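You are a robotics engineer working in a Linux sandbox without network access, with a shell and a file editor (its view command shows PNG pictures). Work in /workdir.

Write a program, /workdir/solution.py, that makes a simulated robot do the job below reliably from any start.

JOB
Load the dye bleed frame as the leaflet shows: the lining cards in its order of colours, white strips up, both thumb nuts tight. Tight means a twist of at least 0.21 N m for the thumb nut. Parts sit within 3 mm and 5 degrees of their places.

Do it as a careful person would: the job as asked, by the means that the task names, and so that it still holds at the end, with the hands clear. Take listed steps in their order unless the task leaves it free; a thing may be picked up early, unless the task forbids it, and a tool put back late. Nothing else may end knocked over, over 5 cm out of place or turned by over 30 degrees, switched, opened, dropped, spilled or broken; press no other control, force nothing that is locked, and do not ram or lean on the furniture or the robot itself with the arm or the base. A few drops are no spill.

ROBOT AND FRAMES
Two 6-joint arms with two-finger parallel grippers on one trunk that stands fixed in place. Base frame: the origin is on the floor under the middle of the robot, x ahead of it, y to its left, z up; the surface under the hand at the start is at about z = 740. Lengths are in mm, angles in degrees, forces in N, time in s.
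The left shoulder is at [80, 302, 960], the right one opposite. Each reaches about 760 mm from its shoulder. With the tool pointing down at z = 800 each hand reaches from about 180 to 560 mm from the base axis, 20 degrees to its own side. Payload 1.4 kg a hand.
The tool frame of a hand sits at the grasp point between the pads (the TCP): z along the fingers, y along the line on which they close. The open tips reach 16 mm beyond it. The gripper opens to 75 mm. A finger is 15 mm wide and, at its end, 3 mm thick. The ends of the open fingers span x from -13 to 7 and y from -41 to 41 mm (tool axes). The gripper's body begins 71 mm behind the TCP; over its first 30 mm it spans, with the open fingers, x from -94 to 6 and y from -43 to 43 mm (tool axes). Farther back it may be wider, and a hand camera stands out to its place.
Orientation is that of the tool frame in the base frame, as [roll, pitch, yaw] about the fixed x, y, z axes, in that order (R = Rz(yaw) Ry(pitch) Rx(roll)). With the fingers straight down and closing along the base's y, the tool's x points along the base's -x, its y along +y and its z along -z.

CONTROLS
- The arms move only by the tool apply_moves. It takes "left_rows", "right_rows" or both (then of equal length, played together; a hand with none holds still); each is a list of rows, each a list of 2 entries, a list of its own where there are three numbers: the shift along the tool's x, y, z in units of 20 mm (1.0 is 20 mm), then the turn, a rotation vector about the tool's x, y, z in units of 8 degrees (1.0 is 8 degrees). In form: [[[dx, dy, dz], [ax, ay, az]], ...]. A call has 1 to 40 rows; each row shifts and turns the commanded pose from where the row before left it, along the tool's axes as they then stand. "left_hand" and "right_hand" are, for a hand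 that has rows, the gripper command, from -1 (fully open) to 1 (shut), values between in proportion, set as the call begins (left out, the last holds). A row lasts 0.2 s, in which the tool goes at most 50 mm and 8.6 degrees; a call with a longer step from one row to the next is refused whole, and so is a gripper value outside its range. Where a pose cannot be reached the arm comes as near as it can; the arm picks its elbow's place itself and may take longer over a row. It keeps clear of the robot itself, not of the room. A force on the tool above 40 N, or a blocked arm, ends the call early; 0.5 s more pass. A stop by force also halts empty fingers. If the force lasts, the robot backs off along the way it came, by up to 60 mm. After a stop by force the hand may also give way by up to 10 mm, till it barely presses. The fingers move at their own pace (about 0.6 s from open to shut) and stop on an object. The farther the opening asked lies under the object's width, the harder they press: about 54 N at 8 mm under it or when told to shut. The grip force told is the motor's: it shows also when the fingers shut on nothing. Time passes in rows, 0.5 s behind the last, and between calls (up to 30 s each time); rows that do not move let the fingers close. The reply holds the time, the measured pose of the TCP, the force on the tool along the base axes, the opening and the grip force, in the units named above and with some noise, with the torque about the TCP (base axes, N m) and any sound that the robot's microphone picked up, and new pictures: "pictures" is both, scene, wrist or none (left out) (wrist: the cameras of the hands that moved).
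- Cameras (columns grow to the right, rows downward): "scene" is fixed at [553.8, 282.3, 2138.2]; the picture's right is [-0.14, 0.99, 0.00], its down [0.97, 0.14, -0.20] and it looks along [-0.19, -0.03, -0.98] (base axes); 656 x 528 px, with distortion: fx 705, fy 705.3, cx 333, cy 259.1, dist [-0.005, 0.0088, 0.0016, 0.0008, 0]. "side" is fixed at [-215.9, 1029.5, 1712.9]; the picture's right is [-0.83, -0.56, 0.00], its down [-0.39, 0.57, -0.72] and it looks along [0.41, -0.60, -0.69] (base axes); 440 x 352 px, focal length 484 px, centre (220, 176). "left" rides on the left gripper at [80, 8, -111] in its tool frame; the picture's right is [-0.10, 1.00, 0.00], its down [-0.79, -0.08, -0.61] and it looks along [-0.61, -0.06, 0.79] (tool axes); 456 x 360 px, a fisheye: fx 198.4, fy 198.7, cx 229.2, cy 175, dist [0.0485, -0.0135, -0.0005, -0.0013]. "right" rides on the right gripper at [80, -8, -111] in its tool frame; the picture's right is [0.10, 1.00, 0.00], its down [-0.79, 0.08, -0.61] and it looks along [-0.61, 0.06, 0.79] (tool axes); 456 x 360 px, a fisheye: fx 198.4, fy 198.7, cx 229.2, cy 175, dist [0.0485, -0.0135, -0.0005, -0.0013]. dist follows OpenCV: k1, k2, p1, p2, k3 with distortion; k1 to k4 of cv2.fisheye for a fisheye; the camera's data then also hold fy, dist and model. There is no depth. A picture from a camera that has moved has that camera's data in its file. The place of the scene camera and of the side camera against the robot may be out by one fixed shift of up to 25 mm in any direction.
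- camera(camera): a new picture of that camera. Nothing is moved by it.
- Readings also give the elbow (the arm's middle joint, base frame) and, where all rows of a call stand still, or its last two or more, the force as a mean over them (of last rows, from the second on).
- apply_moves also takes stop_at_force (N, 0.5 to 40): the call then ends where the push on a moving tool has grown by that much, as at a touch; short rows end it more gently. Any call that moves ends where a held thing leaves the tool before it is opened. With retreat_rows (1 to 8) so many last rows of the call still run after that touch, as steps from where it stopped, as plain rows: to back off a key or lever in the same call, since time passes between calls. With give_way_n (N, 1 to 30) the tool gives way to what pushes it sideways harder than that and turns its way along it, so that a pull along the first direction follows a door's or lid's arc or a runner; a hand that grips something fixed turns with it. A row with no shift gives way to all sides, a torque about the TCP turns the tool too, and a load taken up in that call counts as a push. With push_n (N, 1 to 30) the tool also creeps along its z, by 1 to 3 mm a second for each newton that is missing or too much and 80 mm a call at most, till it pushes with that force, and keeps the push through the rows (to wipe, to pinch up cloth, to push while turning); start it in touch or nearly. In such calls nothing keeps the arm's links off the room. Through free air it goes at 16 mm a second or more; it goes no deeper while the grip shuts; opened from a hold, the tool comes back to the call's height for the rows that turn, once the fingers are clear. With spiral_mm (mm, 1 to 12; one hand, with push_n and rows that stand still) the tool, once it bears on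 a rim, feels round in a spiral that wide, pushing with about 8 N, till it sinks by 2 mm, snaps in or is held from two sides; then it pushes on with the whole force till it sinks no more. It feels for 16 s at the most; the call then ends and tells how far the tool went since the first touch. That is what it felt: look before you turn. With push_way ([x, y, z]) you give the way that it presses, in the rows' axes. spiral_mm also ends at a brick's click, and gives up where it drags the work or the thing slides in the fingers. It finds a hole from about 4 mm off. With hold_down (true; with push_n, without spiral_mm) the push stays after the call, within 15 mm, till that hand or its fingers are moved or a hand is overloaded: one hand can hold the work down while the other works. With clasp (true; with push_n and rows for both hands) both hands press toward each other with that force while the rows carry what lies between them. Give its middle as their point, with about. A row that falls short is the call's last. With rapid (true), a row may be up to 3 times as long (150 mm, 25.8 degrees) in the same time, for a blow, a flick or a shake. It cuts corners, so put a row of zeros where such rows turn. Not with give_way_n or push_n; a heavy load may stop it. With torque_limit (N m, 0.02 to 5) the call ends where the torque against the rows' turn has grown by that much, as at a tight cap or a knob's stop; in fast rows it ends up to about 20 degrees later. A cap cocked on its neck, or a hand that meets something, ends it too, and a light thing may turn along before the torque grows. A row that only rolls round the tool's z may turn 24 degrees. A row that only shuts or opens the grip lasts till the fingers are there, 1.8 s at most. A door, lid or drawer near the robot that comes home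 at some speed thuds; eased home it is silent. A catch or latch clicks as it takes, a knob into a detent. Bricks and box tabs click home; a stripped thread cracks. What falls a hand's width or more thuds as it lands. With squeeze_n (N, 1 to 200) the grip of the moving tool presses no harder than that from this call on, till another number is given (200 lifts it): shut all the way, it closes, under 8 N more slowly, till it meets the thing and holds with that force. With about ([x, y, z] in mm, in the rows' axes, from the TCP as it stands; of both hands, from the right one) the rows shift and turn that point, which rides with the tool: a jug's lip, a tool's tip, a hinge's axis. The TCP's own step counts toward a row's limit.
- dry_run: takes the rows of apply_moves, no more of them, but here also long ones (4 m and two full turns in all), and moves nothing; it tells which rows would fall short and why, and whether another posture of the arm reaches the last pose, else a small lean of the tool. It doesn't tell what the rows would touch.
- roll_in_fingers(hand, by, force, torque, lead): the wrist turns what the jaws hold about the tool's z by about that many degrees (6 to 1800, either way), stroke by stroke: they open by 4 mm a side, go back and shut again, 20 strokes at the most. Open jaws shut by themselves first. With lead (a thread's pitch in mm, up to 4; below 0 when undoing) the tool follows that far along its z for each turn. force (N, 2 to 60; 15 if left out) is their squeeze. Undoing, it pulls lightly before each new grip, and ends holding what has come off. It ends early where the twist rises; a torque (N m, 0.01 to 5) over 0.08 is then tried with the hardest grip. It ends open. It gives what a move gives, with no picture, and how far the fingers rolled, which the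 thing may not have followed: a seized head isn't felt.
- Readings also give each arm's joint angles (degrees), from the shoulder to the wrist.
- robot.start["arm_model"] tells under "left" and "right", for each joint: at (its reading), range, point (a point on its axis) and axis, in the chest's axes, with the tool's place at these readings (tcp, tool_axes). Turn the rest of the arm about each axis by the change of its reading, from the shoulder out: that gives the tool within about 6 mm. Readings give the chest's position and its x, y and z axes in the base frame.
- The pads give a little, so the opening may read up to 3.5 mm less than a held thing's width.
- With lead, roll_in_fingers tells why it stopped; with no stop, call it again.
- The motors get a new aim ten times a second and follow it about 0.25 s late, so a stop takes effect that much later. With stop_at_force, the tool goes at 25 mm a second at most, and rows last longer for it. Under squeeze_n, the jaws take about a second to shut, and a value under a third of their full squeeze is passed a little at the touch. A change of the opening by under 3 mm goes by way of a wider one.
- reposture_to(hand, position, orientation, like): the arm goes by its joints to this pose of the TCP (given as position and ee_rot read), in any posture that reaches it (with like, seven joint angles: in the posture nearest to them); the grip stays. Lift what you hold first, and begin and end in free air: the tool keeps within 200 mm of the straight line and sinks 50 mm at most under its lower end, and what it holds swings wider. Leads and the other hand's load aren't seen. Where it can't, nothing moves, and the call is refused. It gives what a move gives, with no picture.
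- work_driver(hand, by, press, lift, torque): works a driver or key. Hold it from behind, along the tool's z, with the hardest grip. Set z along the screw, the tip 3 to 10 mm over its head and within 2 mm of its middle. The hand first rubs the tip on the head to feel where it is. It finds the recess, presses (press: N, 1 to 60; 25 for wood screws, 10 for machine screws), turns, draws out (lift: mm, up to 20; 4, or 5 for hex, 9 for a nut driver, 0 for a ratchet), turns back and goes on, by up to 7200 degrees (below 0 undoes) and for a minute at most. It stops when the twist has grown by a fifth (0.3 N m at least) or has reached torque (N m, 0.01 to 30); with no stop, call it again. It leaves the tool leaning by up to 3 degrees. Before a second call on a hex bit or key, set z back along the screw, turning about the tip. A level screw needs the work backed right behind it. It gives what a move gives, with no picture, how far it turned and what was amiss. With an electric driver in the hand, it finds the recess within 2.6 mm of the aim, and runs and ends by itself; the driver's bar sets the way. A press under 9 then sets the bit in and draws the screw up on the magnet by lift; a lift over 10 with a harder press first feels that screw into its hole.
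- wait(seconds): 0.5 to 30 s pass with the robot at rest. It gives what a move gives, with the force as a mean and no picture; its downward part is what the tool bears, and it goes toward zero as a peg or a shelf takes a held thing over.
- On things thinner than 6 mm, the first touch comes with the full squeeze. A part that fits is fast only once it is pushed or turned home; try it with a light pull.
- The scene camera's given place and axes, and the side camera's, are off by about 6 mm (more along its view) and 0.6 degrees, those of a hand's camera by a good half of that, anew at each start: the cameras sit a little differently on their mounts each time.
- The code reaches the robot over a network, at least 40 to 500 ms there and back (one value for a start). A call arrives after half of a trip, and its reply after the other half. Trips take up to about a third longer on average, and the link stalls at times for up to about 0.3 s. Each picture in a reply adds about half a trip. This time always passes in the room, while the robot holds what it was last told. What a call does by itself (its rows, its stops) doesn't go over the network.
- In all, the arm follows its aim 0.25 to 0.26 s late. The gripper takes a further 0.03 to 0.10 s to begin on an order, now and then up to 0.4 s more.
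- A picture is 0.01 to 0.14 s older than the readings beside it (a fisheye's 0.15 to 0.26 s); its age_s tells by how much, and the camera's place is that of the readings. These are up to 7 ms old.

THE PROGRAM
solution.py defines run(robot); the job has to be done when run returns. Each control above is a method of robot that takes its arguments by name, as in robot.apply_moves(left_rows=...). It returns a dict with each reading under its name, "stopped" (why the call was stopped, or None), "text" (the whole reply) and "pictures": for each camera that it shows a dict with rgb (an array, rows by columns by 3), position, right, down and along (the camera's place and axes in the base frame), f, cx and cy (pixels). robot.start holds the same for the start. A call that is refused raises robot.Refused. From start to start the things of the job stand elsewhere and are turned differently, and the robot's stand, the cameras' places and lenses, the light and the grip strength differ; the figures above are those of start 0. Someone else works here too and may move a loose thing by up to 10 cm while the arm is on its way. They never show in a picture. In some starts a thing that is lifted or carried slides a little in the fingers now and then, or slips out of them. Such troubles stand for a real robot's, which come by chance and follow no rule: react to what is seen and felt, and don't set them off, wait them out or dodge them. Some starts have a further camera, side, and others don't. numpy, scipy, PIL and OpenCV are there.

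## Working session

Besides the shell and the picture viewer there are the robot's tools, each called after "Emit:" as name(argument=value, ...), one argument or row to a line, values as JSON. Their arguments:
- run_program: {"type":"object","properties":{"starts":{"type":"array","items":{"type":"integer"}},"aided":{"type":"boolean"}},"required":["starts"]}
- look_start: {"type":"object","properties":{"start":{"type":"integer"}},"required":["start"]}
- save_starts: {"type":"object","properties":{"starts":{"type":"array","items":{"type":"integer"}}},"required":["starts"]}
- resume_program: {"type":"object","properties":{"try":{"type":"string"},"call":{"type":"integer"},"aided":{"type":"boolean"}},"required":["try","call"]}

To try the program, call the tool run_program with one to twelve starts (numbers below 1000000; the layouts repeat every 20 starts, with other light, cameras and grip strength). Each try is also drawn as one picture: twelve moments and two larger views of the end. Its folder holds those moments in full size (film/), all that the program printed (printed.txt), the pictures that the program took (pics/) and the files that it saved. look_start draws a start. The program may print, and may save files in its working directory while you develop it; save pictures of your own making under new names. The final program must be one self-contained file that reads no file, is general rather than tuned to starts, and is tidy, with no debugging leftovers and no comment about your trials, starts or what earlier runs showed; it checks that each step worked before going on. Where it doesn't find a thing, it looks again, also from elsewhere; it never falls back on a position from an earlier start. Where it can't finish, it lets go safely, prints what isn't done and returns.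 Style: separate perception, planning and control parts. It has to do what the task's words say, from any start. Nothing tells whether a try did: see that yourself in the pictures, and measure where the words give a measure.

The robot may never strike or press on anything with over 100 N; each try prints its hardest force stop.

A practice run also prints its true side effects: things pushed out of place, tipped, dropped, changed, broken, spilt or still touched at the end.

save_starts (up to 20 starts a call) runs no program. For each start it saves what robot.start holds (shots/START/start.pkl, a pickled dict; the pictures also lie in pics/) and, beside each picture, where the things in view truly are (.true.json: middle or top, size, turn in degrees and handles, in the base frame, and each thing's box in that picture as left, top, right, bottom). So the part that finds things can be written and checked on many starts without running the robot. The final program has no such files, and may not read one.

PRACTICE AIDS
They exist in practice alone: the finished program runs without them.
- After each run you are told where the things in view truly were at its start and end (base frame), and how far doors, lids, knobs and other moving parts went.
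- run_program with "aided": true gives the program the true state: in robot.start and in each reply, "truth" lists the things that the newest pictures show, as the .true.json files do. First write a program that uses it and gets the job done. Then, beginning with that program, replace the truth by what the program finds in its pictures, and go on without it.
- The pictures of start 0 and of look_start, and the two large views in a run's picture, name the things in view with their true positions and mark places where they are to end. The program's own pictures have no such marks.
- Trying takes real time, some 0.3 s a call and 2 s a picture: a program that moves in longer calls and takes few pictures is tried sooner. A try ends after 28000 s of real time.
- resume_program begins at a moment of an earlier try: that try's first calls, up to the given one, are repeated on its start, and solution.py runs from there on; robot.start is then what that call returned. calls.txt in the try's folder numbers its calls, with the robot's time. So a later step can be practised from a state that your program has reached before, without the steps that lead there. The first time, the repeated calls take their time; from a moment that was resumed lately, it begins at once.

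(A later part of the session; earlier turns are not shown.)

Emit:
run_program(
  starts=[2000,2002,2005,2007,2011,2014,2016,2018],
  aided=true,
)

```text
start 2000: the program ran to its end; ended at 441 s after 253 calls; force stops 0; side effects: none; picture: runs/026_start2000/film.png
truly, at the start (base frame, mm): frame base middle [488.0, 318.0, 783.0], turned -13.0 degrees; red lining card middle [415.0, -114.0, 753.0], turned -87.0 degrees; acrylic plate middle [337.0, 470.0, 755.0], turned -69.0 degrees; green lining card middle [309.0, -9.0, 753.0], turned -87.0 degrees; acrylic plate middle [298.0, 573.0, 755.0], turned -69.0 degrees; yellow lining card middle [409.0, -4.0, 753.0], turned -87.0 degrees; acrylic plate middle [431.0, 506.0, 755.0], turned -69.0 degrees; acrylic plate middle [524.0, 541.0, 755.0], turned -69.0 degrees; purple lining card middle [315.0, -119.0, 753.0], turned -87.0 degrees; guide pin middle [322.0, 250.0, 774.0], turned -94.0 degrees; guide pin middle [320.0, 206.0, 774.0], turned -94.0 degrees; guide pin middle [317.0, 162.0, 774.0], turned -94.0 degrees; acrylic plate middle [392.0, 609.0, 755.0], turned -69.0 degrees; guide pin middle [314.0, 118.0, 774.0], turned -94.0 degrees; brass washer middle [273.0, 217.0, 753.0], turned -94.0 degrees; brass washer middle [270.0, 157.0, 753.0], turned -94.0 degrees
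truly, at the end (base frame, mm): frame base middle [488.0, 318.0, 783.0], turned -13.0 degrees; red lining card middle [415.0, -114.0, 753.0], turned -87.0 degrees; acrylic plate middle [337.0, 470.0, 755.0], turned -69.0 degrees; green lining card middle [309.0, -9.0, 753.0], turned -87.0 degrees; acrylic plate middle [298.0, 573.0, 755.0], turned -69.0 degrees; yellow lining card middle [409.0, -4.0, 753.0], turned -87.0 degrees; acrylic plate middle [431.0, 506.0, 755.0], turned -69.0 degrees; acrylic plate middle [524.0, 541.0, 755.0], turned -69.0 degrees; purple lining card middle [315.0, -119.0, 753.0], turned -87.0 degrees; guide pin middle [453.0, 290.0, 774.0], turned -172.0 degrees; guide pin middle [470.0, 359.0, 774.0], turned -103.0 degrees; guide pin middle [505.0, 278.0, 774.0], turned 126.0 degrees; acrylic plate middle [392.0, 609.0, 755.0], turned -69.0 degrees; guide pin middle [522.0, 346.0, 774.0], turned 137.0 degrees; brass washer middle [273.0, 217.0, 753.0], turned -94.0 degrees; brass washer middle [270.0, 157.0, 753.0], turned -94.0 degrees
Trouble: dropped on purpose.
Trouble: dropped on purpose.
Trouble: dropped on purpose.

start 2002: the program ran to its end; ended at 520 s after 242 calls; force stops 0; side effects: none; picture: runs/026_start2002/film.png
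truly, at the start (base frame, mm): frame base middle [480.0, 274.0, 783.0], turned 40.0 degrees; red lining card middle [423.0, -126.0, 753.0], turned -86.0 degrees; acrylic plate middle [330.0, 433.0, 755.0], turned -87.0 degrees; green lining card middle [315.0, -23.0, 753.0], turned -86.0 degrees; acrylic plate middle [324.0, 542.0, 755.0], turned -87.0 degrees; yellow lining card middle [415.0, -16.0, 753.0], turned -86.0 degrees; acrylic plate middle [430.0, 438.0, 755.0], turned -87.0 degrees; acrylic plate middle [530.0, 443.0, 755.0], turned -87.0 degrees; purple lining card middle [323.0, -133.0, 753.0], turned -86.0 degrees; guide pin middle [339.0, 300.0, 774.0], turned -88.0 degrees; guide pin middle [340.0, 256.0, 774.0], turned -88.0 degrees; guide pin middle [342.0, 212.0, 774.0], turned -88.0 degrees; acrylic plate middle [424.0, 547.0, 755.0], turned -87.0 degrees; guide pin middle [344.0, 168.0, 774.0], turned -88.0 degrees; brass washer middle [293.0, 262.0, 753.0], turned -88.0 degrees; brass washer middle [295.0, 202.0, 753.0], turned -88.0 degrees
truly, at the end (base frame, mm): frame base middle [480.0, 274.0, 783.0], turned 40.0 degrees; red lining card middle [423.0, -126.0, 753.0], turned -86.0 degrees; acrylic plate middle [330.0, 433.0, 755.0], turned -87.0 degrees; green lining card middle [315.0, -23.0, 753.0], turned -86.0 degrees; acrylic plate middle [324.0, 542.0, 755.0], turned -87.0 degrees; yellow lining card middle [415.0, -16.0, 753.0], turned -86.0 degrees; acrylic plate middle [430.0, 438.0, 755.0], turned -87.0 degrees; acrylic plate middle [530.0, 443.0, 755.0], turned -87.0 degrees; purple lining card middle [323.0, -133.0, 753.0], turned -86.0 degrees; guide pin middle [478.0, 318.0, 774.0], turned -59.0 degrees; guide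 pin middle [523.0, 265.0, 774.0], turned 119.0 degrees; guide pin middle [481.0, 230.0, 774.0], turned 99.0 degrees; acrylic plate middle [424.0, 547.0, 755.0], turned -87.0 degrees; guide pin middle [436.0, 284.0, 774.0], turned -51.0 degrees; brass washer middle [293.0, 262.0, 753.0], turned -88.0 degrees; brass washer middle [295.0, 202.0, 753.0], turned -88.0 degrees
Trouble: dropped on purpose.
Trouble: the left arm was stopped: stopped in row 7 (left hand): the held thing left the tool; the commanded pose is now the measured one.
Trouble: dropped on purpose.
Trouble: the fallen pin is not where it was.
Trouble: dropped on purpose.

start 2005: the program ran to its end; ended at 1165 s after 550 calls; force stops 0; side effects: none; picture: runs/026_start2005/film.png
truly, at the start (base frame, mm): frame base middle [473.0, 126.0, 783.0], turned -91.0 degrees; red lining card middle [378.0, -199.0, 753.0], turned -96.0 degrees; acrylic plate middle [305.0, 395.0, 755.0], turned -95.0 degrees; green lining card middle [291.0, -79.0, 753.0], turned -96.0 degrees; acrylic plate middle [315.0, 505.0, 755.0], turned -95.0 degrees; yellow lining card middle [390.0, -90.0, 753.0], turned -96.0 degrees; acrylic plate middle [404.0, 386.0, 755.0], turned -95.0 degrees; acrylic plate middle [504.0, 377.0, 755.0], turned -95.0 degrees; purple lining card middle [278.0, -188.0, 753.0], turned -96.0 degrees; guide pin middle [302.0, 250.0, 774.0], turned -89.0 degrees; guide pin middle [303.0, 206.0, 774.0], turned -89.0 degrees; guide pin middle [304.0, 162.0, 774.0], turned -89.0 degrees; acrylic plate middle [414.0, 496.0, 755.0], turned -95.0 degrees; guide pin middle [305.0, 118.0, 774.0], turned -89.0 degrees; brass washer middle [256.0, 213.0, 753.0], turned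 -89.0 degrees; brass washer middle [257.0, 153.0, 753.0], turned -89.0 degrees
truly, at the end (base frame, mm): frame base middle [473.0, 126.0, 783.0], turned -91.0 degrees; red lining card middle [378.0, -199.0, 753.0], turned -96.0 degrees; acrylic plate middle [305.0, 395.0, 755.0], turned -95.0 degrees; green lining card middle [291.0, -79.0, 753.0], turned -96.0 degrees; acrylic plate middle [315.0, 505.0, 755.0], turned -95.0 degrees; yellow lining card middle [390.0, -90.0, 753.0], turned -96.0 degrees; acrylic plate middle [404.0, 386.0, 755.0], turned -95.0 degrees; acrylic plate middle [504.0, 377.0, 755.0], turned -95.0 degrees; purple lining card middle [278.0, -188.0, 753.0], turned -96.0 degrees; guide pin middle [283.0, 594.0, 745.0], turned -93.0 degrees; guide pin middle [439.0, 154.0, 774.0], turned 89.0 degrees; guide pin middle [508.0, 152.0, 774.0], turned -122.0 degrees; acrylic plate middle [414.0, 496.0, 755.0], turned -95.0 degrees; guide pin middle [438.0, 100.0, 774.0], turned 38.0 degrees; brass washer middle [256.0, 213.0, 753.0], turned -89.0 degrees; brass washer middle [257.0, 153.0, 753.0], turned -89.0 degrees
Trouble: dropped on purpose.
Trouble: the fallen pin is not where it was.
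Trouble: dropped on purpose.
Trouble: the fallen pin is not where it was.
Trouble: the fallen pin is not where it was.
Trouble: the fallen pin is not where it was.
Trouble: the fallen pin is not where it was.
Trouble: the fallen pin cannot be gripped.
Trouble: the fallen pin cannot be gripped.
Trouble: the fallen pin cannot be gripped.
Trouble: the fallen pin cannot be gripped.
Trouble: the fallen pin is not where it was.
Trouble: the fallen pin cannot be gripped.
Not done: step 4, the pin; step 5, the plate; step 6, the red card; step 7, the plate; step 8, the green card; step 9, the plate; step 10, the yellow card; step 11, the plate; step 12, the purple card; step 13, the plate; step 14, the top plate; step 15, the washer; step 16, the washer; step 17, the thumb nut; step 18, the thumb nut; the check of the first thumb nut

start 2007: the program ran to its end; ended at 924 s after 446 calls; force stops 0; side effects: none; picture: runs/026_start2007/film.png
truly, at the start (base frame, mm): frame base middle [601.0, 268.0, 783.0], turned 83.0 degrees; red lining card middle [479.0, -111.0, 753.0], turned -94.0 degrees; acrylic plate middle [413.0, 523.0, 755.0], turned -102.0 degrees; green lining card middle [387.0, 6.0, 753.0], turned -94.0 degrees; acrylic plate middle [435.0, 630.0, 755.0], turned -102.0 degrees; yellow lining card middle [487.0, -1.0, 753.0], turned -94.0 degrees; acrylic plate middle [511.0, 502.0, 755.0], turned -102.0 degrees; acrylic plate middle [609.0, 482.0, 755.0], turned -102.0 degrees; purple lining card middle [379.0, -103.0, 753.0], turned -94.0 degrees; guide pin middle [470.0, 278.0, 774.0], turned -87.0 degrees; guide pin middle [472.0, 234.0, 774.0], turned -87.0 degrees; guide pin middle [475.0, 190.0, 774.0], turned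 -87.0 degrees; acrylic plate middle [533.0, 610.0, 755.0], turned -102.0 degrees; guide pin middle [477.0, 146.0, 774.0], turned -87.0 degrees; brass washer middle [425.0, 239.0, 753.0], turned -87.0 degrees; brass washer middle [428.0, 179.0, 753.0], turned -87.0 degrees
truly, at the end (base frame, mm): frame base middle [601.0, 268.0, 783.0], turned 83.0 degrees; red lining card middle [479.0, -111.0, 753.0], turned -94.0 degrees; acrylic plate middle [413.0, 523.0, 755.0], turned -102.0 degrees; green lining card middle [387.0, 6.0, 753.0], turned -94.0 degrees; acrylic plate middle [435.0, 630.0, 755.0], turned -102.0 degrees; yellow lining card middle [487.0, -1.0, 753.0], turned -94.0 degrees; acrylic plate middle [511.0, 502.0, 755.0], turned -102.0 degrees; acrylic plate middle [609.0, 482.0, 755.0], turned -102.0 degrees; purple lining card middle [379.0, -103.0, 753.0], turned -94.0 degrees; guide pin middle [570.0, 299.0, 774.0], turned 121.0 degrees; guide pin middle [639.0, 291.0, 774.0], turned -22.0 degrees; guide pin middle [563.0, 246.0, 774.0], turned -92.0 degrees; acrylic plate middle [533.0, 610.0, 755.0], turned -102.0 degrees; guide pin middle [609.0, 238.0, 763.0], turned -97.0 degrees; brass washer middle [425.0, 239.0, 753.0], turned -87.0 degrees; brass washer middle [428.0, 179.0, 753.0], turned -87.0 degrees
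Trouble: dropped on purpose.
Trouble: dropped on purpose.
Trouble: dropped on purpose.
Trouble: the fallen pin cannot be gripped.
Trouble: the fallen pin cannot be gripped.
Trouble: the fallen pin cannot be gripped.
Trouble: the fallen pin cannot be gripped.
Trouble: the fallen pin cannot be gripped.
Trouble: the fallen pin cannot be gripped.
Trouble: the fallen pin cannot be gripped.
Trouble: the fallen pin cannot be gripped.
Trouble: the fallen pin cannot be gripped.
Not done: step 4, the pin; step 5, the plate; step 6, the red card; step 7, the plate; step 8, the green card; step 9, the plate; step 10, the yellow card; step 11, the plate; step 12, the purple card; step 13, the plate; step 14, the top plate; step 15, the washer; step 16, the washer; step 17, the thumb nut; step 18, the thumb nut; the check of the first thumb nut

start 2011: the program ran to its end; ended at 543 s after 293 calls; force stops 0; side effects: none; picture: runs/026_start2011/film.png
truly, at the start (base frame, mm): frame base middle [499.0, 271.0, 783.0], turned -57.0 degrees; red lining card middle [415.0, -100.0, 753.0], turned -74.0 degrees; acrylic plate middle [322.0, 468.0, 755.0], turned -95.0 degrees; green lining card middle [289.0, -22.0, 753.0], turned -74.0 degrees; acrylic plate middle [333.0, 578.0, 755.0], turned -95.0 degrees; yellow lining card middle [385.0, 5.0, 753.0], turned -74.0 degrees; acrylic plate middle [422.0, 459.0, 755.0], turned -95.0 degrees; acrylic plate middle [521.0, 449.0, 755.0], turned -95.0 degrees; purple lining card middle [319.0, -128.0, 753.0], turned -74.0 degrees; guide pin middle [342.0, 316.0, 774.0], turned -90.0 degrees; guide pin middle [342.0, 272.0, 774.0], turned -90.0 degrees; guide pin middle [342.0, 228.0, 774.0], turned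 -90.0 degrees; acrylic plate middle [432.0, 568.0, 755.0], turned -95.0 degrees; guide pin middle [342.0, 184.0, 774.0], turned -90.0 degrees; brass washer middle [295.0, 280.0, 753.0], turned -90.0 degrees; brass washer middle [295.0, 220.0, 753.0], turned -90.0 degrees
truly, at the end (base frame, mm): frame base middle [499.0, 271.0, 783.0], turned -57.0 degrees; red lining card middle [415.0, -100.0, 753.0], turned -74.0 degrees; acrylic plate middle [322.0, 468.0, 755.0], turned -95.0 degrees; green lining card middle [289.0, -22.0, 753.0], turned -74.0 degrees; acrylic plate middle [333.0, 578.0, 755.0], turned -95.0 degrees; yellow lining card middle [385.0, 5.0, 753.0], turned -74.0 degrees; acrylic plate middle [422.0, 459.0, 755.0], turned -95.0 degrees; acrylic plate middle [521.0, 449.0, 755.0], turned -95.0 degrees; purple lining card middle [319.0, -128.0, 753.0], turned -74.0 degrees; guide pin middle [455.0, 275.0, 774.0], turned -19.0 degrees; guide pin middle [513.0, 313.0, 774.0], turned -159.0 degrees; guide pin middle [484.0, 230.0, 774.0], turned 33.0 degrees; acrylic plate middle [432.0, 568.0, 755.0], turned -95.0 degrees; guide pin middle [543.0, 268.0, 774.0], turned 66.0 degrees; brass washer middle [295.0, 280.0, 753.0], turned -90.0 degrees; brass washer middle [295.0, 220.0, 753.0], turned -90.0 degrees
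Trouble: dropped on purpose.
Trouble: dropped on purpose.
Trouble: dropped on purpose.

start 2014: the program ran to its end; ended at 743 s after 407 calls; force stops 0; side effects: none; picture: runs/026_start2014/film.png
truly, at the start (base frame, mm): frame base middle [452.0, 313.0, 783.0], turned 100.0 degrees; red lining card middle [417.0, -80.0, 753.0], turned -89.0 degrees; acrylic plate middle [289.0, 525.0, 755.0], turned -99.0 degrees; green lining card middle [314.0, 27.0, 753.0], turned -89.0 degrees; acrylic plate middle [306.0, 634.0, 755.0], turned -99.0 degrees; yellow lining card middle [414.0, 30.0, 753.0], turned -89.0 degrees; acrylic plate middle [388.0, 510.0, 755.0], turned -99.0 degrees; acrylic plate middle [486.0, 494.0, 755.0], turned -99.0 degrees; purple lining card middle [317.0, -83.0, 753.0], turned -89.0 degrees; guide pin middle [341.0, 315.0, 774.0], turned -89.0 degrees; guide pin middle [342.0, 271.0, 774.0], turned -89.0 degrees; guide pin middle [343.0, 227.0, 774.0], turned -89.0 degrees; acrylic plate middle [405.0, 618.0, 755.0], turned -99.0 degrees; guide pin middle [344.0, 183.0, 774.0], turned -89.0 degrees; brass washer middle [295.0, 278.0, 753.0], turned -89.0 degrees; brass washer middle [296.0, 218.0, 753.0], turned -89.0 degrees
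truly, at the end (base frame, mm): frame base middle [452.0, 313.0, 783.0], turned 101.0 degrees; red lining card middle [417.0, -80.0, 753.0], turned -89.0 degrees; acrylic plate middle [289.0, 525.0, 755.0], turned -99.0 degrees; green lining card middle [314.0, 27.0, 753.0], turned -89.0 degrees; acrylic plate middle [306.0, 634.0, 755.0], turned -99.0 degrees; yellow lining card middle [414.0, 30.0, 753.0], turned -89.0 degrees; acrylic plate middle [388.0, 510.0, 755.0], turned -99.0 degrees; acrylic plate middle [486.0, 494.0, 755.0], turned -99.0 degrees; purple lining card middle [317.0, -83.0, 753.0], turned -89.0 degrees; guide pin middle [491.0, 293.0, 774.0], turned -146.0 degrees; guide pin middle [413.0, 333.0, 774.0], turned -139.0 degrees; guide pin middle [482.0, 346.0, 774.0], turned -169.0 degrees; acrylic plate middle [405.0, 618.0, 755.0], turned -99.0 degrees; guide pin middle [422.0, 281.0, 774.0], turned 107.0 degrees; brass washer middle [295.0, 278.0, 753.0], turned -89.0 degrees; brass washer middle [296.0, 218.0, 753.0], turned -89.0 degrees
Trouble: dropped on purpose.
Trouble: the fingers missed the fallen pin.
Trouble: the fallen pin is not where it was.
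Trouble: dropped on purpose.
Trouble: the fingers missed the fallen pin.
Trouble: dropped on purpose.

start 2016: the program ran to its end; ended at 874 s after 431 calls; force stops 0; side effects: none; picture: runs/026_start2016/film.png
truly, at the start (base frame, mm): frame base middle [542.0, 142.0, 783.0], turned 74.0 degrees; red lining card middle [473.0, -180.0, 753.0], turned -94.0 degrees; acrylic plate middle [393.0, 436.0, 755.0], turned -90.0 degrees; green lining card middle [380.0, -64.0, 753.0], turned -94.0 degrees; acrylic plate middle [394.0, 546.0, 755.0], turned -90.0 degrees; yellow lining card middle [480.0, -71.0, 753.0], turned -94.0 degrees; acrylic plate middle [493.0, 435.0, 755.0], turned -90.0 degrees; acrylic plate middle [593.0, 435.0, 755.0], turned -90.0 degrees; purple lining card middle [373.0, -174.0, 753.0], turned -94.0 degrees; guide pin middle [390.0, 243.0, 774.0], turned -74.0 degrees; guide pin middle [402.0, 200.0, 774.0], turned -74.0 degrees; guide pin middle [414.0, 158.0, 774.0], turned -74.0 degrees; acrylic plate middle [494.0, 545.0, 755.0], turned -90.0 degrees; guide pin middle [426.0, 116.0, 774.0], turned -74.0 degrees; brass washer middle [355.0, 195.0, 753.0], turned -74.0 degrees; brass washer middle [371.0, 138.0, 753.0], turned -74.0 degrees
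truly, at the end (base frame, mm): frame base middle [542.0, 142.0, 783.0], turned 74.0 degrees; red lining card middle [473.0, -180.0, 753.0], turned -94.0 degrees; acrylic plate middle [393.0, 436.0, 755.0], turned -90.0 degrees; green lining card middle [380.0, -64.0, 753.0], turned -94.0 degrees; acrylic plate middle [394.0, 546.0, 755.0], turned -90.0 degrees; yellow lining card middle [480.0, -71.0, 753.0], turned -94.0 degrees; acrylic plate middle [493.0, 435.0, 755.0], turned -90.0 degrees; acrylic plate middle [593.0, 435.0, 755.0], turned -90.0 degrees; purple lining card middle [373.0, -174.0, 753.0], turned -94.0 degrees; guide pin middle [516.0, 178.0, 774.0], turned -82.0 degrees; guide pin middle [583.0, 159.0, 774.0], turned -31.0 degrees; guide pin middle [501.0, 125.0, 774.0], turned 66.0 degrees; acrylic plate middle [494.0, 545.0, 755.0], turned -90.0 degrees; guide pin middle [343.0, 156.0, 748.0], turned -19.0 degrees; brass washer middle [353.0, 198.0, 753.0], turned -79.0 degrees; brass washer middle [371.0, 136.0, 753.0], turned -71.0 degrees
Trouble: dropped on purpose.
Trouble: dropped on purpose.
Trouble: dropped on purpose.
Trouble: the fallen pin cannot be gripped.
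Trouble: the fallen pin cannot be gripped.
Trouble: the fallen pin cannot be gripped.
Trouble: the fallen pin cannot be gripped.
Trouble: the fallen pin cannot be gripped.
Trouble: the fallen pin cannot be gripped.
Trouble: the fallen pin cannot be gripped.
Trouble: the fallen pin cannot be gripped.
Trouble: the fallen pin cannot be gripped.
Not done: step 4, the pin; step 5, the plate; step 6, the red card; step 7, the plate; step 8, the green card; step 9, the plate; step 10, the yellow card; step 11, the plate; step 12, the purple card; step 13, the plate; step 14, the top plate; step 15, the washer; step 16, the washer; step 17, the thumb nut; step 18, the thumb nut; the check of the first thumb nut

start 2018: the program ran to its end; ended at 735 s after 437 calls; force stops 0; side effects: none; picture: runs/026_start2018/film.png
truly, at the start (base frame, mm): frame base middle [469.0, -211.0, 783.0], turned -97.0 degrees; red lining card middle [441.0, -621.0, 753.0], turned -80.0 degrees; acrylic plate middle [299.0, -36.0, 755.0], turned -88.0 degrees; green lining card middle [323.0, -530.0, 753.0], turned -80.0 degrees; acrylic plate middle [295.0, 74.0, 755.0], turned -88.0 degrees; yellow lining card middle [422.0, -513.0, 753.0], turned -80.0 degrees; acrylic plate middle [399.0, -33.0, 755.0], turned -88.0 degrees; acrylic plate middle [498.0, -30.0, 755.0], turned -88.0 degrees; purple lining card middle [342.0, -638.0, 753.0], turned -80.0 degrees; guide pin middle [325.0, -225.0, 774.0], turned -95.0 degrees; guide pin middle [321.0, -269.0, 774.0], turned -95.0 degrees; guide pin middle [317.0, -313.0, 774.0], turned -95.0 degrees; acrylic plate middle [395.0, 77.0, 755.0], turned -88.0 degrees; guide pin middle [314.0, -357.0, 774.0],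 turned -95.0 degrees; brass washer middle [275.0, -257.0, 753.0], turned -95.0 degrees; brass washer middle [270.0, -317.0, 753.0], turned -95.0 degrees
truly, at the end (base frame, mm): frame base middle [469.0, -210.0, 783.0], turned -97.0 degrees; red lining card middle [441.0, -621.0, 753.0], turned -80.0 degrees; acrylic plate middle [299.0, -36.0, 755.0], turned -88.0 degrees; green lining card middle [323.0, -530.0, 753.0], turned -80.0 degrees; acrylic plate middle [295.0, 74.0, 755.0], turned -88.0 degrees; yellow lining card middle [422.0, -513.0, 753.0], turned -80.0 degrees; acrylic plate middle [399.0, -33.0, 755.0], turned -88.0 degrees; acrylic plate middle [498.0, -30.0, 755.0], turned -88.0 degrees; purple lining card middle [342.0, -638.0, 753.0], turned -80.0 degrees; guide pin middle [501.0, -242.0, 774.0], turned 31.0 degrees; guide pin middle [431.0, -233.0, 774.0], turned 75.0 degrees; guide pin middle [438.0, -180.0, 774.0], turned 8.0 degrees; acrylic plate middle [395.0, 77.0, 755.0], turned -88.0 degrees; guide pin middle [507.0, -188.0, 774.0], turned -115.0 degrees; brass washer middle [275.0, -257.0, 753.0], turned -95.0 degrees; brass washer middle [270.0, -317.0, 753.0], turned -95.0 degrees
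Trouble: dropped on purpose.
Trouble: dropped on purpose.
Trouble: dropped on purpose.
```

```bash
cd /workdir; for s in 2005 2007 2016; do echo "#### $s"; grep "FILL\|CAUGHT\|NOT DOWN\|NOT FILLED\|TROUBLE\|FORCE\|TEXT\|PUT\|DRAW\|RETRIEVE\|DROP\|true pins\|suspects\|pick " runs/026_start$s/out.txt | cut -c1-250 | uniq | head -60; done
```

```text
#### 2005
  70.6 #24 === FILL 0 pin
  70.6 #24 pick left pin [293.46 254.65 744.  ]
  91.8 #37 DROP at [314.76 239.49 793.24]
  95.5 #39 !!! TROUBLE dropped on purpose
 102.0 #42    true pins [([308.0, 228.0, 763.0], 101.0, 90)] est []
 102.0 #43 === FILL 0 pin
 115.4 #46   NOT FILLED
 119.0 #48   NOT FILLED
 124.8 #50   NOT FILLED
 124.8 #50 RETRIEVE
 124.8 #50   suspects [('fallen pin', array([299., 232., 758.]), 12, 0), ('pin', array([310., 219., 744.]), 0, 0), ('pin', array([293., 255., 744.]), -89, 0)]
 132.1 #54 pick left fallen pin (by its ends) [301.07 233.26 758.  ]
 150.1 #66 PUT down left 25
 167.8 #75 pick left fallen pin [271.69 601.83 740.  ]
 179.4 #82 !!! TROUBLE the fallen pin is not where it was
 186.9 #85    true pins [([283.0, 594.0, 745.0], -93.0, 90)] est []
 186.9 #86 === FILL 0 pin
 199.4 #89   NOT FILLED
 203.0 #91   NOT FILLED
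 208.8 #93   NOT FILLED
 208.8 #93 RETRIEVE
 208.8 #93   suspects [('fallen pin', array([270., 603., 740.]), 176, 0), ('pin', array([268., 574., 740.]), 0, 0), ('pin', array([314., 572., 740.]), 0, 0), ('pin', array([293., 255., 744.]), -89, 0)]
 216.1 #95 pick left pin [294.51 210.69 744.  ]
 266.7 #132 === FILL 1 pin
 266.7 #132 pick left pin [298.13 164.92 744.  ]
 306.4 #159 === FILL 2 pin
 306.4 #159 pick left pin [300.23 120.49 744.  ]
 327.2 #171 DROP at [355.9  109.48 794.84]
 330.9 #173 !!! TROUBLE dropped on purpose
 338.2 #176    true pins [([283.0, 594.0, 745.0], -93.0, 90), ([407.0, 104.0, 756.0], -59.0, 67)] est []
 338.2 #177 === FILL 2 pin
 351.5 #180   NOT FILLED
 355.1 #182   NOT FILLED
 361.1 #184   NOT FILLED
 361.1 #184 RETRIEVE
 361.1 #184   suspects [('fallen pin', array([270., 603., 740.]), 176, 0), ('fallen pin', array([402., 110., 751.]), 8, 21), ('pin', array([268., 574., 740.]), 0, 0), ('pin', array([314., 572., 740.]), 0, 0), ('pin', array([395., 106., 740.]), 0, 0),
 376.7 #190 pick left fallen pin [401.46 107.13 751.05]
 396.9 #203 PUT down left 25
 407.6 #210 pick left fallen pin [410.33 240.19 740.  ]
 462.1 #251 === FILL 3 pin
 462.1 #251 pick left fallen pin [269.41 601.05 740.  ]
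 480.1 #258 !!! TROUBLE the fallen pin is not where it was
 487.5 #261    true pins [([283.0, 594.0, 745.0], -93.0, 90), ([438.0, 100.0, 774.0], 38.0, 180)] est []
 487.5 #262 === FILL 3 pin
 500.4 #265   NOT FILLED
 504.0 #267   NOT FILLED
 509.8 #269   NOT FILLED
 509.8 #269 RETRIEVE
 509.8 #269   suspects [('fallen pin', array([270., 603., 740.]), 176, 0), ('pin', array([268., 574., 740.]), 0, 0), ('pin', array([314., 572., 740.]), 0, 0), ('pin', array([293., 255., 744.]), -89, 0), ('pin', array([294., 211., 744.]), -89, 0), ('p
 517.3 #271 pick left fallen pin [269.41 601.05 740.  ]
 527.1 #278 !!! TROUBLE the fallen pin is not where it was
 534.6 #281    true pins [([283.0, 594.0, 745.0], -93.0, 90), ([438.0, 100.0, 774.0], 38.0, 180)] est []
 534.6 #282 === FILL 3 pin
 547.3 #285   NOT FILLED
 551.1 #287   NOT FILLED
 556.9 #289   NOT FILLED
 556.9 #289 RETRIEVE
 556.9 #289   suspects [('fallen pin', array([270., 603., 740.]), 176, 0), ('pin', array([268., 574., 740.]), 0, 0), ('pin', array([314., 572., 740.]), 0, 0), ('pin', array([293., 255., 744.]), -89, 0), ('pin', array([294., 211., 744.]), -89, 0), ('p
 564.4 #291 pick left fallen pin [269.41 601.05 740.  ]
 574.3 #298 !!! TROUBLE the fallen pin is not where it was
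#### 2007
  74.3 #24 === FILL 0 pin
  74.3 #24 pick left pin [455.82 280.2  744.  ]
  98.1 #36 DROP at [522.02 305.66 784.08]
 102.2 #38 !!! TROUBLE dropped on purpose
 109.3 #41    true pins [([528.0, 274.0, 754.0], -139.0, 70)] est []
 109.3 #42 === FILL 0 pin
 123.6 #45   NOT FILLED
 127.6 #47   NOT FILLED
 133.9 #49   NOT FILLED
 133.9 #49 RETRIEVE
 133.9 #49   suspects [('fallen pin', array([512., 274., 740.]), 152, 0), ('pin', array([500., 296., 740.]), 0, 0), ('pin', array([539., 274., 740.]), 0, 0), ('pin', array([455., 281., 744.]), -86, 0)]
 142.2 #53 pick left fallen pin [518.79 278.9  749.  ]
 165.2 #67 PUT down left 25
 176.0 #74 pick left fallen pin [409.29 379.71 740.  ]
 259.3 #134 === FILL 1 pin
 259.3 #134 pick left pin [458.52 236.67 744.  ]
 303.6 #160 === FILL 2 pin
 303.6 #160 pick left pin [463.99 191.54 744.  ]
 324.2 #172 DROP at [496.92 213.04 778.13]
 328.3 #174 !!! TROUBLE dropped on purpose
 335.9 #177    true pins [([570.0, 299.0, 774.0], 121.0, 180)] est []
 335.9 #178 === FILL 2 pin
 349.8 #181   NOT FILLED
 353.8 #183   NOT FILLED
 360.0 #185   NOT FILLED
 360.0 #185 RETRIEVE
 360.0 #185   suspects [('pin', array([494., 213., 740.]), 0, 0), ('pin', array([455., 281., 744.]), -86, 0), ('pin', array([458., 237., 744.]), -86, 0), ('pin', array([462., 193., 744.]), -86, 0)]
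 366.3 #187 pick left pin [496.69 211.24 740.  ]
 409.4 #218 === FILL 3 pin
 409.4 #218 pick left pin [464.61 149.07 744.  ]
 430.0 #230 DROP at [629.51 241.14 812.35]
 434.1 #232 !!! TROUBLE dropped on purpose
 442.1 #235    true pins [([570.0, 299.0, 774.0], 121.0, 180), ([609.0, 238.0, 763.0], -97.0, 90)] est []
 442.1 #236 === FILL 3 pin
 455.9 #239   NOT FILLED
 459.9 #241   NOT FILLED
 466.1 #243   NOT FILLED
 466.1 #243 RETRIEVE
 466.1 #243   suspects [('pin', array([456., 279., 744.]), -86, 0), ('pin', array([459., 235., 744.]), -86, 0), ('pin', array([462., 191., 744.]), -86, 0), ('pin', array([465., 147., 744.]), -86, 0)]
 482.0 #253 pick left fallen pin [312.09 -32.46 740.  ]
 487.4 #255 !!! TROUBLE the fallen pin cannot be gripped
 495.6 #257    true pins [([570.0, 299.0, 774.0], 121.0, 180), ([609.0, 238.0, 763.0], -97.0, 90)] est []
 495.6 #258 === FILL 3 pin
 509.2 #261   NOT FILLED
 513.4 #263   NOT FILLED
 519.8 #265   NOT FILLED
 519.8 #265 RETRIEVE
 519.8 #265   suspects [('pin', array([456., 279., 744.]), -86, 0), ('pin', array([459., 235., 744.]), -86, 0), ('pin', array([462., 191., 744.]), -86, 0), ('pin', array([465., 147., 744.]), -86, 0)]
 535.5 #275 pick left fallen pin [311.96 -35.06 740.  ]
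 540.7 #277 !!! TROUBLE the fallen pin cannot be gripped
 548.7 #279    true pins [([570.0, 299.0, 774.0], 121.0, 180), ([609.0, 238.0, 763.0], -97.0, 90)] est []
 548.7 #280 === FILL 3 pin
 562.2 #283   NOT FILLED
 566.2 #285   NOT FILLED
 572.4 #287   NOT FILLED
 572.4 #287 RETRIEVE
 572.4 #287   suspects [('pin', array([456., 277., 744.]), -86, 0), ('pin', array([459., 233., 744.]), -86, 0), ('pin', array([462., 189., 744.]), -86, 0), ('pin', array([465., 145., 744.]), -86, 0)]
 588.2 #297 pick left fallen pin [311.96 -33.56 740.  ]
 593.3 #299 !!! TROUBLE the fallen pin cannot be gripped
 601.4 #301    true pins [([570.0, 299.0, 774.0], 121.0, 180), ([609.0, 238.0, 763.0], -97.0, 90)] est []
#### 2016
  75.8 #24 === FILL 0 pin
  75.8 #24 pick left pin [388.15 246.1  744.  ]
  96.5 #36 DROP at [418.79 240.8  780.12]
 100.5 #38 !!! TROUBLE dropped on purpose
 107.4 #41    true pins [([445.0, 219.0, 745.0], -127.0, 90)] est []
 107.4 #42 === FILL 0 pin
 121.1 #45   NOT FILLED
 125.1 #47   NOT FILLED
 131.4 #49   NOT FILLED
 131.4 #49 RETRIEVE
 131.4 #49   suspects [('fallen pin', array([443., 222., 740.]), 144, 0), ('pin', array([436., 248., 740.]), 0, 0), ('pin', array([473., 219., 740.]), 0, 0), ('pin', array([443., 242., 740.]), 0, 0), ('pin', array([466., 225., 740.]), 0, 0), ('pin', 
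 140.0 #53 pick left fallen pin [442.08 224.28 740.  ]
 161.7 #67 PUT down left 25
 174.7 #75 pick left fallen pin [329.88  60.05 740.  ]
 242.5 #123 === FILL 1 pin
 242.5 #123 pick left pin [401.57 199.13 744.  ]
 310.6 #171   CAUGHT 18.0 pin
 339.3 #195 === FILL 2 pin
 339.3 #195 pick left pin [413.44 163.47 744.  ]
 362.2 #208 DROP at [486.74 135.77 784.83]
 366.0 #210 !!! TROUBLE dropped on purpose
 373.7 #213    true pins [([516.0, 178.0, 774.0], -82.0, 180), ([472.0, 137.0, 756.0], -42.0, 66)] est []
 373.7 #214 === FILL 2 pin
 387.9 #217   NOT FILLED
 391.9 #219   NOT FILLED
 398.1 #221   NOT FILLED
 398.1 #221 RETRIEVE
 398.1 #221   suspects [('fallen pin', array([475., 138., 751.]), 160, 22), ('pin', array([458., 162., 740.]), 0, 0), ('pin', array([488., 148., 740.]), 0, 0), ('pin', array([388., 246., 744.]), -74, 0), ('pin', array([400., 204., 744.]), -74, 0), ('
 406.5 #225 pick left fallen pin [474.26 138.25 751.57]
 429.1 #239 PUT down left 25
 441.2 #246 pick left fallen pin [331.01  59.4  740.  ]
 488.8 #276 === FILL 3 pin
 488.8 #276 pick left pin [426.59 116.43 744.  ]
 510.8 #289 DROP at [430.66 116.   828.67]
 514.6 #291 !!! TROUBLE dropped on purpose
 522.1 #294    true pins [([516.0, 178.0, 774.0], -82.0, 180), ([501.0, 125.0, 774.0], 66.0, 180), ([343.0, 156.0, 748.0], -19.0, 84)] est []
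 522.1 #295 === FILL 3 pin
 536.4 #298   NOT FILLED
 540.4 #300   NOT FILLED
 546.5 #302   NOT FILLED
 546.5 #302 RETRIEVE
 546.5 #302   suspects [('fallen pin', array([342., 158., 743.]), 76, 6), ('pin', array([353., 153., 744.]), 0, 0), ('pin', array([359., 181., 744.]), 0, 0), ('pin', array([388., 246., 744.]), -74, 0), ('pin', array([401., 204., 744.]), -74, 0), ('pi
 552.5 #304 pick left fallen pin [339.57 157.73 742.45]
 555.2 #306 !!! TROUBLE the fallen pin cannot be gripped
 562.0 #308    true pins [([516.0, 178.0, 774.0], -82.0, 180), ([501.0, 125.0, 774.0], 66.0, 180), ([343.0, 156.0, 748.0], -19.0, 84)] est []
 562.0 #309 === FILL 3 pin
 575.7 #312   NOT FILLED
 579.7 #314   NOT FILLED
 585.9 #316   NOT FILLED
 585.9 #316 RETRIEVE
 585.9 #316   suspects [('fallen pin', array([342., 158., 743.]), 76, 6), ('pin', array([353., 153., 744.]), 0, 0), ('pin', array([359., 181., 744.]), 0, 0), ('pin', array([388., 246., 744.]), -74, 0), ('pin', array([401., 204., 744.]), -74, 0), ('pi
 591.9 #318 pick left fallen pin [339.57 157.73 742.45]
 594.5 #320 !!! TROUBLE the fallen pin cannot be gripped
 601.3 #322    true pins [([516.0, 178.0, 774.0], -82.0, 180), ([501.0, 125.0, 774.0], 66.0, 180), ([343.0, 156.0, 748.0], -19.0, 84)] est []
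 601.3 #323 === FILL 3 pin
 614.2 #326   NOT FILLED
 618.1 #328   NOT FILLED
 624.3 #330   NOT FILLED
 624.3 #330 RETRIEVE
 624.3 #330   suspects [('fallen pin', array([342., 158., 743.]), 76, 6), ('pin', array([353., 153., 744.]), 0, 0), ('pin', array([359., 181., 744.]), 0, 0), ('pin', array([388., 246., 744.]), -74, 0), ('pin', array([401., 204., 744.]), -74, 0), ('pi
```

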